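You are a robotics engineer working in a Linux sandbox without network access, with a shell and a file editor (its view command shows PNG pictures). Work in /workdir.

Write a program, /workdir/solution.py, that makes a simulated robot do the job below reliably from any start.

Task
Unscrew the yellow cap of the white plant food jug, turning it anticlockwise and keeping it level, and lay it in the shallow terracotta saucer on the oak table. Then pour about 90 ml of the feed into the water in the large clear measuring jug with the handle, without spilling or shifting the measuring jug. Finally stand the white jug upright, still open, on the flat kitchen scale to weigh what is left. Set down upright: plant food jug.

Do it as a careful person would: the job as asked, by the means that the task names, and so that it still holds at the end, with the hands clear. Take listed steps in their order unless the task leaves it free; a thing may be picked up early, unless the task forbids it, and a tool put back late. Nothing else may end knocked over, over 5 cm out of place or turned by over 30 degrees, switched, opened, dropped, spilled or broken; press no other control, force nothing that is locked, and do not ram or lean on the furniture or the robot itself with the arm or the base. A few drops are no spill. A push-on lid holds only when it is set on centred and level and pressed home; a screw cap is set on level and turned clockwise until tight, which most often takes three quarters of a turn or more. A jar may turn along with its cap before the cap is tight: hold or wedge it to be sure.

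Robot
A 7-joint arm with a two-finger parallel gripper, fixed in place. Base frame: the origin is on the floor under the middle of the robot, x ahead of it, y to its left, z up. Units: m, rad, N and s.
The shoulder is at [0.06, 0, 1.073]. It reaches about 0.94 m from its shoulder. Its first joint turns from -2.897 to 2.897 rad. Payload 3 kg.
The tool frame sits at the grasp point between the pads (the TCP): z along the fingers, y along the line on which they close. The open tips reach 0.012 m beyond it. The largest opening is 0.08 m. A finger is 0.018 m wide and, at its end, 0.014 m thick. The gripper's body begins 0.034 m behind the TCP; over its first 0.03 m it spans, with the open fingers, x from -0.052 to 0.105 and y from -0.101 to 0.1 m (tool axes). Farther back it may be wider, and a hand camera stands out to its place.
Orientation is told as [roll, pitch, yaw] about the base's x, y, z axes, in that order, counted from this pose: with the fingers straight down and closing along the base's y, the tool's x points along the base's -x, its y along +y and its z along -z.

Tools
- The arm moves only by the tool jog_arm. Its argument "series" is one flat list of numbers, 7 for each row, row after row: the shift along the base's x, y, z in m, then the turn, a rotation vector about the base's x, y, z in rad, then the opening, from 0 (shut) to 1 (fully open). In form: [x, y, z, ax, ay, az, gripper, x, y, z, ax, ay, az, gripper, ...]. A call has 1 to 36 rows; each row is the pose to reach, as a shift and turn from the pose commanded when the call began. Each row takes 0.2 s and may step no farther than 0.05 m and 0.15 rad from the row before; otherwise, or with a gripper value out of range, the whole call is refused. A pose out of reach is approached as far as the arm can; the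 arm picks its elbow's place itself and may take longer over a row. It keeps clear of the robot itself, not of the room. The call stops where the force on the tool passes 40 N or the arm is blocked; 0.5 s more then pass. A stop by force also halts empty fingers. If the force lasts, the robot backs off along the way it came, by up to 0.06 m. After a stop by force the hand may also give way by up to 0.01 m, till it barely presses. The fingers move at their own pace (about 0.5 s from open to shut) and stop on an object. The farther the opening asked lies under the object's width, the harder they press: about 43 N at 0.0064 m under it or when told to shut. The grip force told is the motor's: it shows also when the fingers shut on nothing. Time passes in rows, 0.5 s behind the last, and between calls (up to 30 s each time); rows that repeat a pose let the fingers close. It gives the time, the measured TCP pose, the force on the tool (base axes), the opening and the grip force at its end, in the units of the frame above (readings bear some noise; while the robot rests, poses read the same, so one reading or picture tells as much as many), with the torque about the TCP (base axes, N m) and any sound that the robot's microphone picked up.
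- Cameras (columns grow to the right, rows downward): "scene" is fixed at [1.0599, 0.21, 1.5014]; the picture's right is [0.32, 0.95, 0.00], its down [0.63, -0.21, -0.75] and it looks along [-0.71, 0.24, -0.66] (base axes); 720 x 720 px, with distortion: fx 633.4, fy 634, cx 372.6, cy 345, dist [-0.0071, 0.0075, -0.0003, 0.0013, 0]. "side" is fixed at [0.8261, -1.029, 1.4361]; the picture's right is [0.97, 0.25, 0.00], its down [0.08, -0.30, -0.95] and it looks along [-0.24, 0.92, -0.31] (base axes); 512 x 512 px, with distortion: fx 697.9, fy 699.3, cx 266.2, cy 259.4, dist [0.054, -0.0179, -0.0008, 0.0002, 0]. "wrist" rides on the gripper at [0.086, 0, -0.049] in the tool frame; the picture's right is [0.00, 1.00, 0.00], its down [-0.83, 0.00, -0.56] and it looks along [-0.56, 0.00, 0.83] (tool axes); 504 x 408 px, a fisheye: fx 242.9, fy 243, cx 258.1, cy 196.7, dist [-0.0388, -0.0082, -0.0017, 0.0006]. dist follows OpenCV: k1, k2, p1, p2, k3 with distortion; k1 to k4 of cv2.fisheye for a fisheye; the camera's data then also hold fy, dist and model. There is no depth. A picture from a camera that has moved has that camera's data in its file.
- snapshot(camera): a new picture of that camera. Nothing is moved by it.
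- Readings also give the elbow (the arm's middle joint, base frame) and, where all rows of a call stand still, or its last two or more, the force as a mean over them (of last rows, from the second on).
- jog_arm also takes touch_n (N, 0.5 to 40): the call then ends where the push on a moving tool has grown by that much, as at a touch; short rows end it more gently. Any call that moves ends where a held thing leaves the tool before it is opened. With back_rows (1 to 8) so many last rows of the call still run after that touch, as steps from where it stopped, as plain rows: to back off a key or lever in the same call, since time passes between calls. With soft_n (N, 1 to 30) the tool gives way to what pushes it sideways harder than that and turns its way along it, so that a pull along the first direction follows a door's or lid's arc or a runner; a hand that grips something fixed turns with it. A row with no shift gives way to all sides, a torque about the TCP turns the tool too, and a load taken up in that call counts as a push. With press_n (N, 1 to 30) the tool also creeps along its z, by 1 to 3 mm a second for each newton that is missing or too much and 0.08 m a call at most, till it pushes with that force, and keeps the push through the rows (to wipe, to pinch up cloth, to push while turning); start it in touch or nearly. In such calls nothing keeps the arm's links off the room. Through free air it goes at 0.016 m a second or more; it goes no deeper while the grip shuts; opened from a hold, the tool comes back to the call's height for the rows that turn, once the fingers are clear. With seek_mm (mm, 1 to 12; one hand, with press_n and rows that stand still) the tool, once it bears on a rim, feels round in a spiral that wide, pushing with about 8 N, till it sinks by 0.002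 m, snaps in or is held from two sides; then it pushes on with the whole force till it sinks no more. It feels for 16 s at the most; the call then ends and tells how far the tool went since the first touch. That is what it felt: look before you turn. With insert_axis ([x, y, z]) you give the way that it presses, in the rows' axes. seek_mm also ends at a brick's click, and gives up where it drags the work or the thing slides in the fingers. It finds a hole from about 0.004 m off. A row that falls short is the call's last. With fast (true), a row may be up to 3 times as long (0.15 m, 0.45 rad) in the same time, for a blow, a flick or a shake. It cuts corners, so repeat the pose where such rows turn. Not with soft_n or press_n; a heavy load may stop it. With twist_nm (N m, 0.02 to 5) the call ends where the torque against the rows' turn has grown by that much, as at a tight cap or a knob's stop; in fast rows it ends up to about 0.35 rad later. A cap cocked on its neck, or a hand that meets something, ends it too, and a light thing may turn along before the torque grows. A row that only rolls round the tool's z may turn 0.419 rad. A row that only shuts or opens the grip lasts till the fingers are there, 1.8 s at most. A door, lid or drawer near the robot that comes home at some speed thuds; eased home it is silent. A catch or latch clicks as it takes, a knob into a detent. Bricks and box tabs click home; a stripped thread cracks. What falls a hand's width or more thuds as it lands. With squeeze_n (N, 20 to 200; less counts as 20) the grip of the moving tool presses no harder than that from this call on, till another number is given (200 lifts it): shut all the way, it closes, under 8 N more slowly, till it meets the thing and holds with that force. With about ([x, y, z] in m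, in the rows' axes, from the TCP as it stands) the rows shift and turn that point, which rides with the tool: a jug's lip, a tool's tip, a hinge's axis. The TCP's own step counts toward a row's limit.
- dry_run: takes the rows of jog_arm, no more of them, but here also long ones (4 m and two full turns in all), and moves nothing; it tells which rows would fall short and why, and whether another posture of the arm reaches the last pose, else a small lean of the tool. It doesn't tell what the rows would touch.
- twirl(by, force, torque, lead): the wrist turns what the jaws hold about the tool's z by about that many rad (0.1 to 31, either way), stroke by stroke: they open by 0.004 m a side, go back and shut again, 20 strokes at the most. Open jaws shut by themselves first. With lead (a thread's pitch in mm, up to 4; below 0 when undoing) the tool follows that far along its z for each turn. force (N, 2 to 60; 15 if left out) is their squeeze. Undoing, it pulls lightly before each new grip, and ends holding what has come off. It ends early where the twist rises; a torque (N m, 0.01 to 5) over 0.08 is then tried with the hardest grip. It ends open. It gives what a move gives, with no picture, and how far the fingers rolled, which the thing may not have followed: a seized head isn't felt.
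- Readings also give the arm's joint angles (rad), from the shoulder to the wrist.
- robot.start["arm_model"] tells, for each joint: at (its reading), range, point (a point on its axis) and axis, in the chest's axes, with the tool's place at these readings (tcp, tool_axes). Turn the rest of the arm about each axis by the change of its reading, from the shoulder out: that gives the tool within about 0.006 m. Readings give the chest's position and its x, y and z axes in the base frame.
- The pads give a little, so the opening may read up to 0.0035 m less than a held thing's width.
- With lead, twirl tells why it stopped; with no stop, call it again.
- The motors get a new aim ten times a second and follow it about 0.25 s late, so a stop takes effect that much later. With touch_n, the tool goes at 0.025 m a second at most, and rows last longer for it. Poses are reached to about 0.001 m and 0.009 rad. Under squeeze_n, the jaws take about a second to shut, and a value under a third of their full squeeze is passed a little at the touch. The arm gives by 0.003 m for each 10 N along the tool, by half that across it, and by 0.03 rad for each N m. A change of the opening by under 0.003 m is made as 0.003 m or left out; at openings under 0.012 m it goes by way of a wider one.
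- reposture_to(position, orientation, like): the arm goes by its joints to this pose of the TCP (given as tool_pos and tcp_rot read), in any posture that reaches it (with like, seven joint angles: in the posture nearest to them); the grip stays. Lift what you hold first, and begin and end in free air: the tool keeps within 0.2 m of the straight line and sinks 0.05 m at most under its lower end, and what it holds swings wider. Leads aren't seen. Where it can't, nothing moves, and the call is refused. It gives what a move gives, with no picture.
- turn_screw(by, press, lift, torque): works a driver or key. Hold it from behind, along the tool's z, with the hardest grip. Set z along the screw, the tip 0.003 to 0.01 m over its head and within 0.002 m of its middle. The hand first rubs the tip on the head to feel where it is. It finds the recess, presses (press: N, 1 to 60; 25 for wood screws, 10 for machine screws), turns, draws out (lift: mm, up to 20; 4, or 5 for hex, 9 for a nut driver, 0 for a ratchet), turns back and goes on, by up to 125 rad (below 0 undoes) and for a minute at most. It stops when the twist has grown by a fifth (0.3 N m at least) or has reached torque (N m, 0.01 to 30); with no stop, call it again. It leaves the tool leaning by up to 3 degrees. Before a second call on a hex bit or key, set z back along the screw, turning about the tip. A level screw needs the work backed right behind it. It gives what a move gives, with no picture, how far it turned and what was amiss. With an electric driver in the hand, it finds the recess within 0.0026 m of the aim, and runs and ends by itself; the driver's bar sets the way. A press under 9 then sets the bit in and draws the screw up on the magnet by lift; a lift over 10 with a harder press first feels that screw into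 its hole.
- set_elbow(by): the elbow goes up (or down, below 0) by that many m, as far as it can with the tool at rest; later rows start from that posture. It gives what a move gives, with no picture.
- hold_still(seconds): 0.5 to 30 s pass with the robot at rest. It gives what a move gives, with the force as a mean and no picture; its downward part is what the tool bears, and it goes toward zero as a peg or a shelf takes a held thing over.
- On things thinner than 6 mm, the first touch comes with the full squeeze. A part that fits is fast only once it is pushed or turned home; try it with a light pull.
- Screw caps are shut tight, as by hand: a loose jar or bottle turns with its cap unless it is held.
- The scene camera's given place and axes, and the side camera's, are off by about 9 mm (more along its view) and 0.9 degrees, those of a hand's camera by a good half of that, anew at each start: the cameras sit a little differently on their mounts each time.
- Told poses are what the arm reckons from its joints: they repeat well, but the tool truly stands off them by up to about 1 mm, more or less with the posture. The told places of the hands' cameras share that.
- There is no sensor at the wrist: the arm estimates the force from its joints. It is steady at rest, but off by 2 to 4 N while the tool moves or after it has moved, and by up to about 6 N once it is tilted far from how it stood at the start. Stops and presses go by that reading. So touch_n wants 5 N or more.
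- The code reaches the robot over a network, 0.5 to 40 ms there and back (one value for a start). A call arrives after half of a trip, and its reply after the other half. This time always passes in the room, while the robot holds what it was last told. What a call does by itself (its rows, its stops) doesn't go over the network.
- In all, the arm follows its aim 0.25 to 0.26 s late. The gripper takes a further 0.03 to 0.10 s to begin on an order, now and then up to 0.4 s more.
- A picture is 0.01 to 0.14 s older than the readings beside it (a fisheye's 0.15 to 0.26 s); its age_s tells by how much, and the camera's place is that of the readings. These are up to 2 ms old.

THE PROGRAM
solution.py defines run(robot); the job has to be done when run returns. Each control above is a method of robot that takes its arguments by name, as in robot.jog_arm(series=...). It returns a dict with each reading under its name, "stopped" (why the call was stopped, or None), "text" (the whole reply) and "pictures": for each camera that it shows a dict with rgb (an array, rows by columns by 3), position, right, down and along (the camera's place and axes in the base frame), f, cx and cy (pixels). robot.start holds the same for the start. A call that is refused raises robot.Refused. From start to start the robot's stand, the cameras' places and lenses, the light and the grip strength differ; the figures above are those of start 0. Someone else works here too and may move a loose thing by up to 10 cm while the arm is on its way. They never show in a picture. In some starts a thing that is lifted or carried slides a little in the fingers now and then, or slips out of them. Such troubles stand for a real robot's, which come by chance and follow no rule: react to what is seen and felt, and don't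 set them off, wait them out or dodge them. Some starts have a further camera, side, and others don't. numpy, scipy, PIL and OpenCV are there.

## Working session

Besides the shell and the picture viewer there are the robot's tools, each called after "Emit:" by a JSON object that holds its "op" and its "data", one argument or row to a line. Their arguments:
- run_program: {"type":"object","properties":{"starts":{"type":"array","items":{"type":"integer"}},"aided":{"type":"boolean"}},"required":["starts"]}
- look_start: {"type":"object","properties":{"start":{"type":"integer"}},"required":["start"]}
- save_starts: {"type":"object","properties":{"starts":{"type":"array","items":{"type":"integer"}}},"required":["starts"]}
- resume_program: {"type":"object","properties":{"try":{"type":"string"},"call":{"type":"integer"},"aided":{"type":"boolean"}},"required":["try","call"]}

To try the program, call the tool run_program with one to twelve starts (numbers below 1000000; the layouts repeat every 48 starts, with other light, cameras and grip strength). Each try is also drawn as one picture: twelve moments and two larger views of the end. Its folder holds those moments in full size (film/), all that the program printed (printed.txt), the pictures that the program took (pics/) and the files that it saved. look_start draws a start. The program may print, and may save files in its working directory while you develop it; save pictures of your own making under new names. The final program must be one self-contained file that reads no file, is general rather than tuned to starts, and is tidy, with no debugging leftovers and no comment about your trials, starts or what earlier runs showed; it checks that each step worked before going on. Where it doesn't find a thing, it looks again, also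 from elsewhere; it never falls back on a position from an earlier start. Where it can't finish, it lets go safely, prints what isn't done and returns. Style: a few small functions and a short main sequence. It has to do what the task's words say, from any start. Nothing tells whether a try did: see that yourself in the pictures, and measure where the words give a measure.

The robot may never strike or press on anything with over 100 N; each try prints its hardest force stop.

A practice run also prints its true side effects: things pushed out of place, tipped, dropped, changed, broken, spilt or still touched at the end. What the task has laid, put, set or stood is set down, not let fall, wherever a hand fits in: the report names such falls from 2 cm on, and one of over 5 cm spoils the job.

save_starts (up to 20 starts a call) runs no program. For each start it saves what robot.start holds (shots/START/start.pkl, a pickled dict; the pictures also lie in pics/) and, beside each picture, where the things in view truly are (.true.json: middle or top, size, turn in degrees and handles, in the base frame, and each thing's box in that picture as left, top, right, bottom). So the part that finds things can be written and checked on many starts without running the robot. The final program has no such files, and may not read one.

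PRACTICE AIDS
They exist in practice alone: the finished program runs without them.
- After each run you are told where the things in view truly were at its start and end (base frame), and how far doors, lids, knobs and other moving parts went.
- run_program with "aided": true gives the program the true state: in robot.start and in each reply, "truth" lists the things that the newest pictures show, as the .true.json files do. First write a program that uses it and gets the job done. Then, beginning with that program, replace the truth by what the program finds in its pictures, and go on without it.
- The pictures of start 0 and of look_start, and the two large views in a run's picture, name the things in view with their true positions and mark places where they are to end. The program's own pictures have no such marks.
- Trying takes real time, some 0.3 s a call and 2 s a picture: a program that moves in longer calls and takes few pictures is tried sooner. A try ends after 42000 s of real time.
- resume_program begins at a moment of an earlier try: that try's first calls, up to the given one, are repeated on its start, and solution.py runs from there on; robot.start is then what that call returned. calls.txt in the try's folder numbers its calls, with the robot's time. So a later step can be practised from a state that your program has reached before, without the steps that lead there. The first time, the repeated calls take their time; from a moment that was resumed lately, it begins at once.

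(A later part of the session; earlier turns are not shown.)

View /workdir/dev/end046.png

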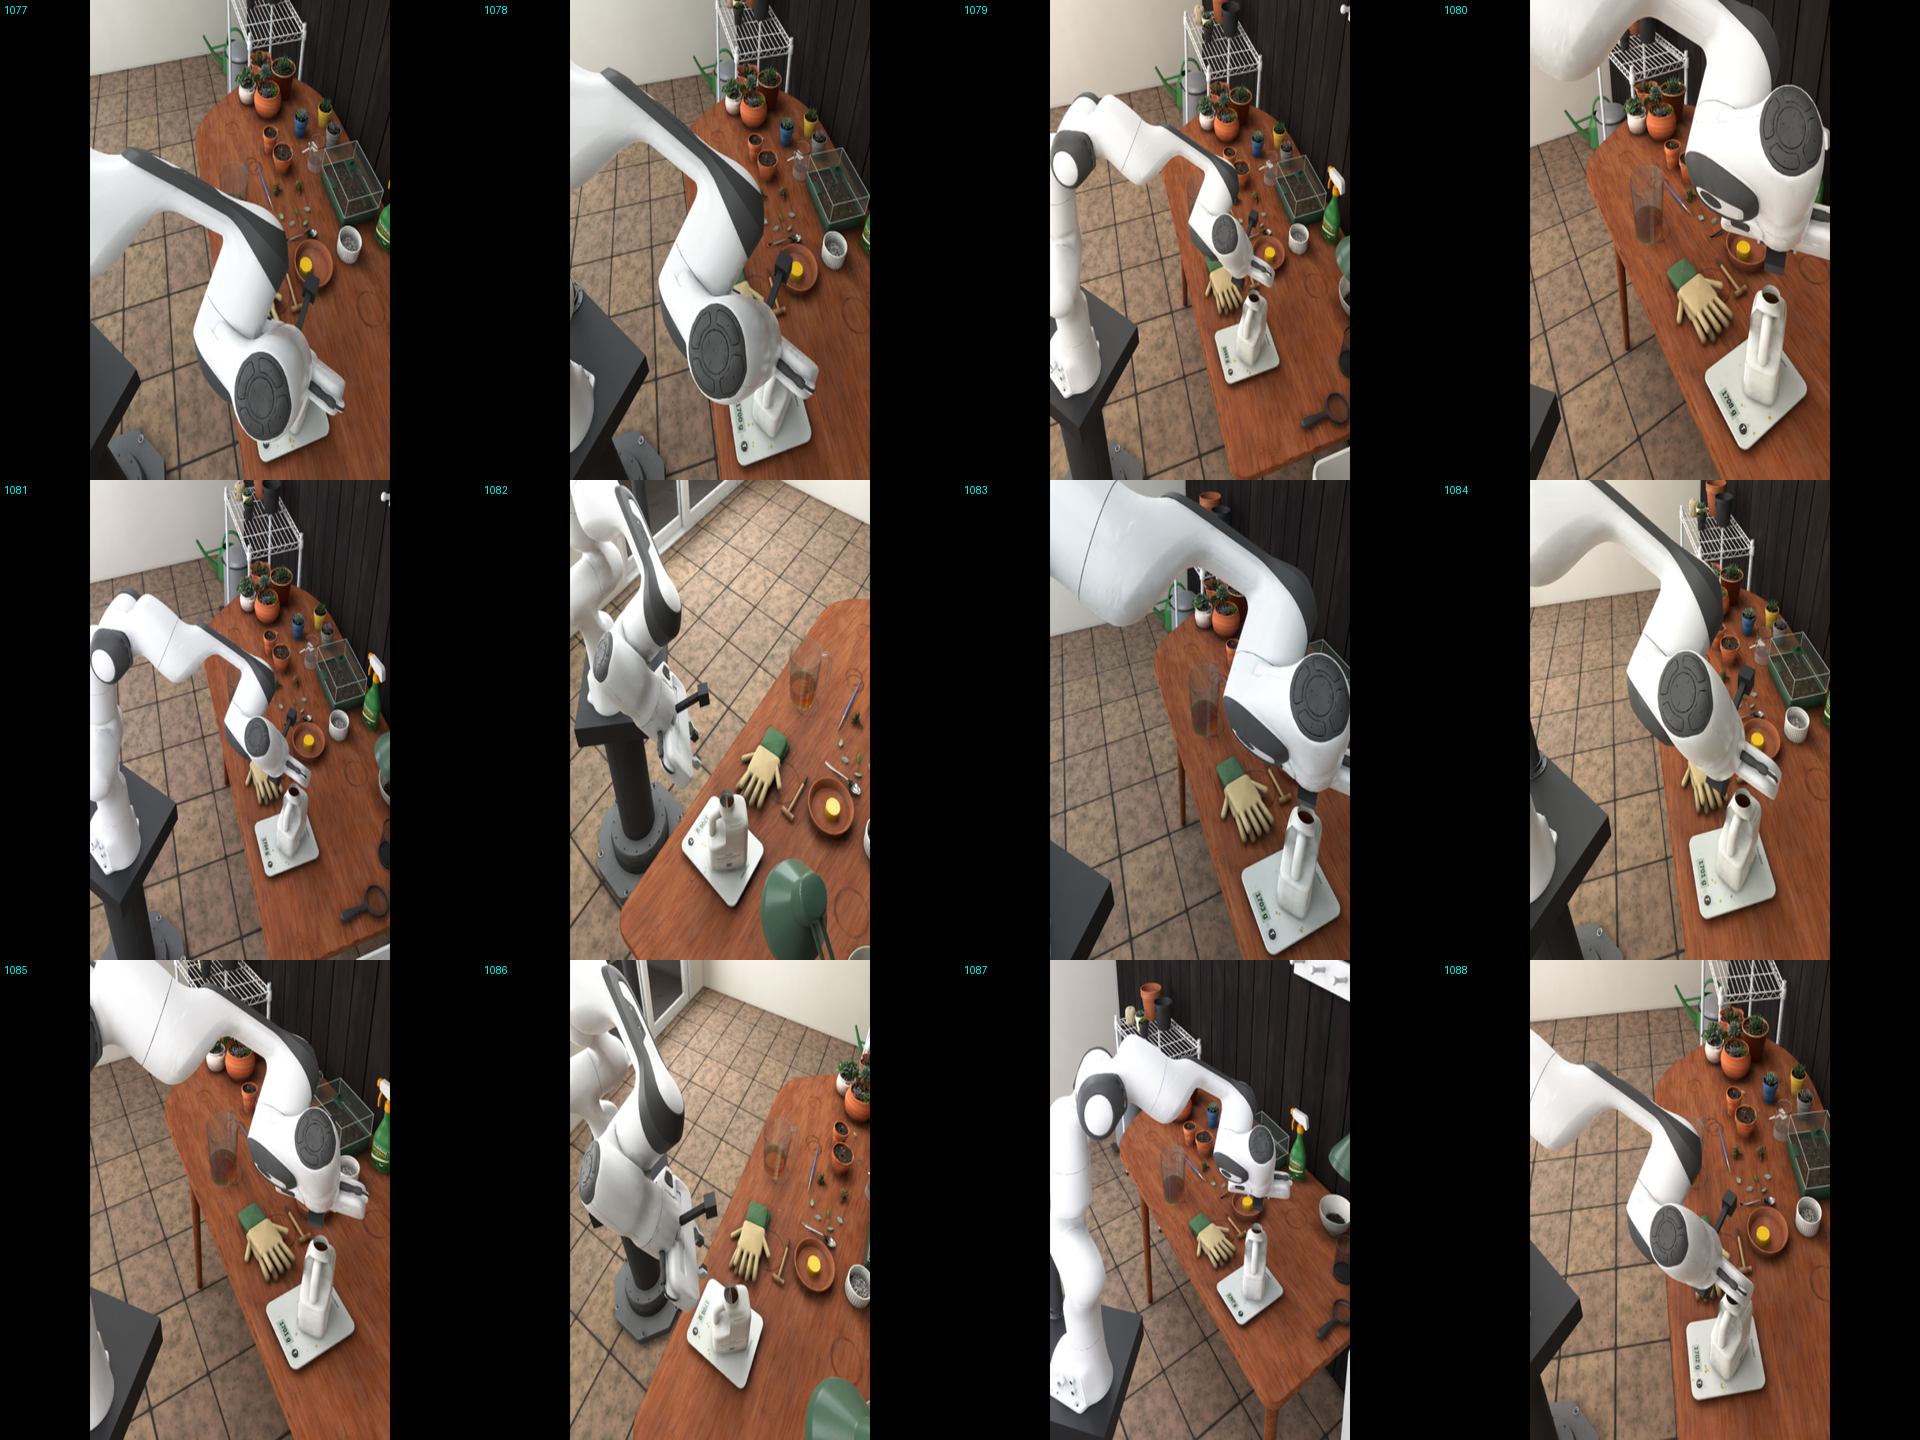

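View /workdir/dev/wr046.png

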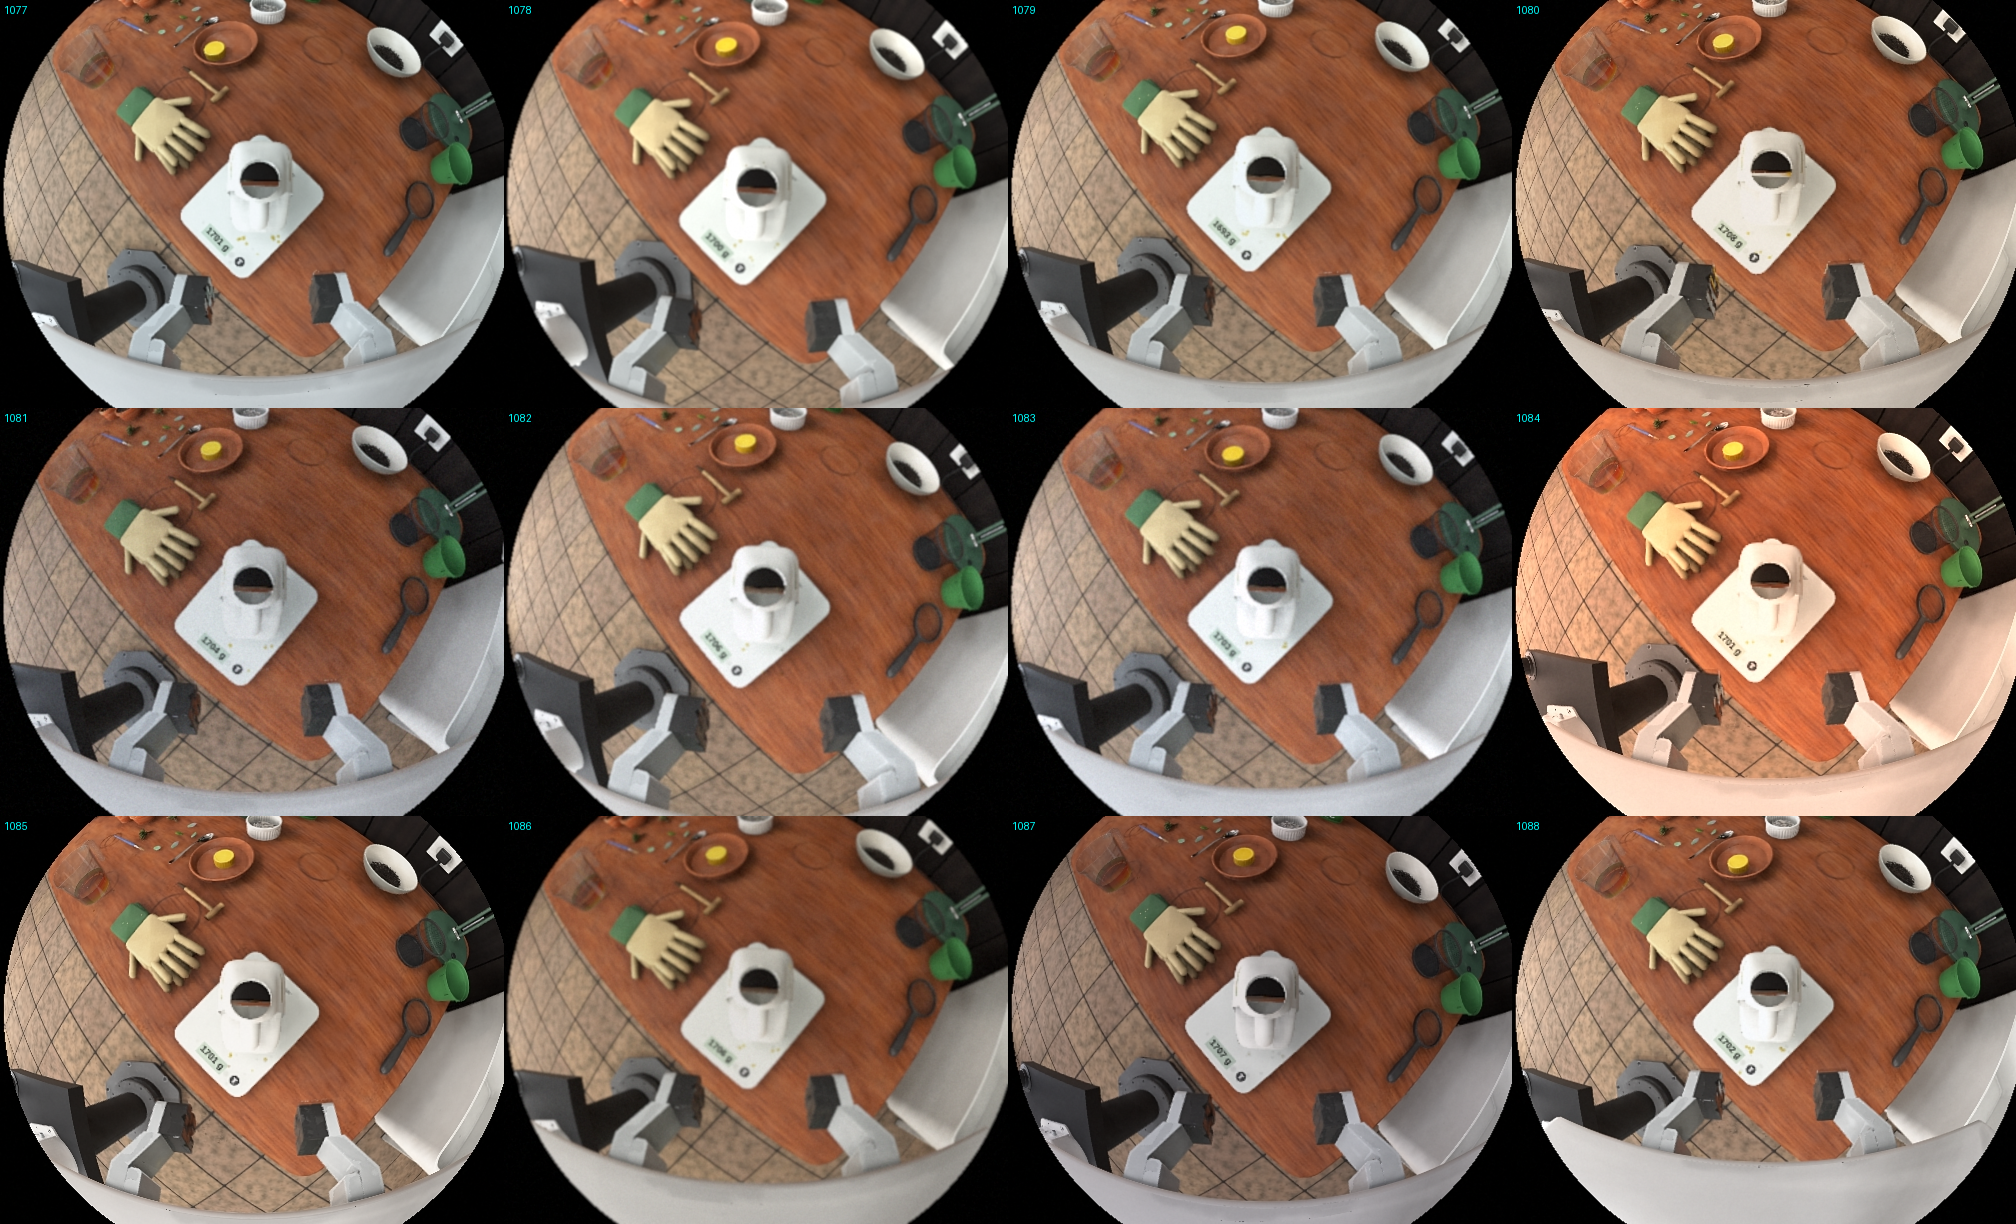

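```bash
cd /workdir; python3 - <<'EOF'
from PIL import Image, ImageDraw
import glob
o = Image.new('RGB', (1512, 408+600))
for i, n in enumerate(('045','059','076')): o.paste(Image.open(f'runs/046_start1079/pics/{n}_wrist.png'), (504*i, 0))
for i, d in enumerate(sorted(glob.glob('runs/046_start*'))):
    m = Image.open(sorted(glob.glob(d+'/pics/*wrist.png'))[-1]).crop((190,200,274,300)).resize((252,300), Image.LANCZOS)
    ImageDraw.Draw(m).text((4,4), d[-4:], fill=(255,0,0)); o.paste(m, (i%6*252, 408+i//6*300))
o.save('dev/chk046.png')
EOF
cmp solution.py dev/main.py && cmp solution.py runs/046_start1088/solution.py && echo same; for d in runs/046_start*; do echo $d $(grep -c snapshot $d/calls.txt); done
```

```text
same
runs/046_start1077 44
runs/046_start1078 44
runs/046_start1079 45
runs/046_start1080 44
runs/046_start1081 44
runs/046_start1082 44
runs/046_start1083 44
runs/046_start1084 44
runs/046_start1085 44
runs/046_start1086 44
runs/046_start1087 44
runs/046_start1088 44
```

View /workdir/dev/chk046.png

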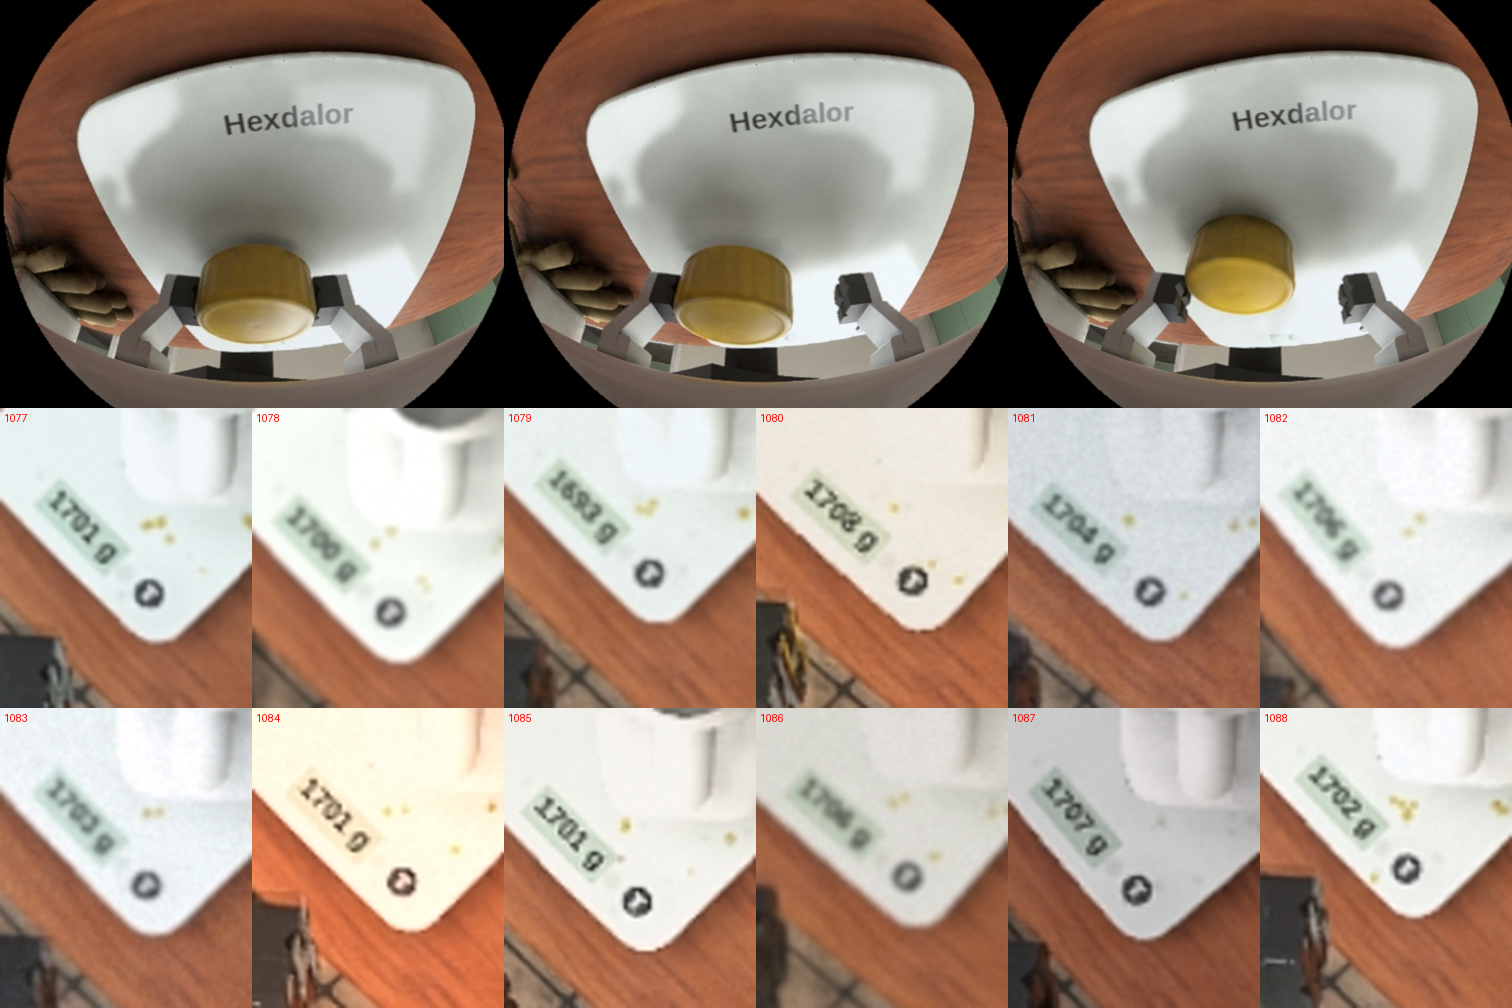

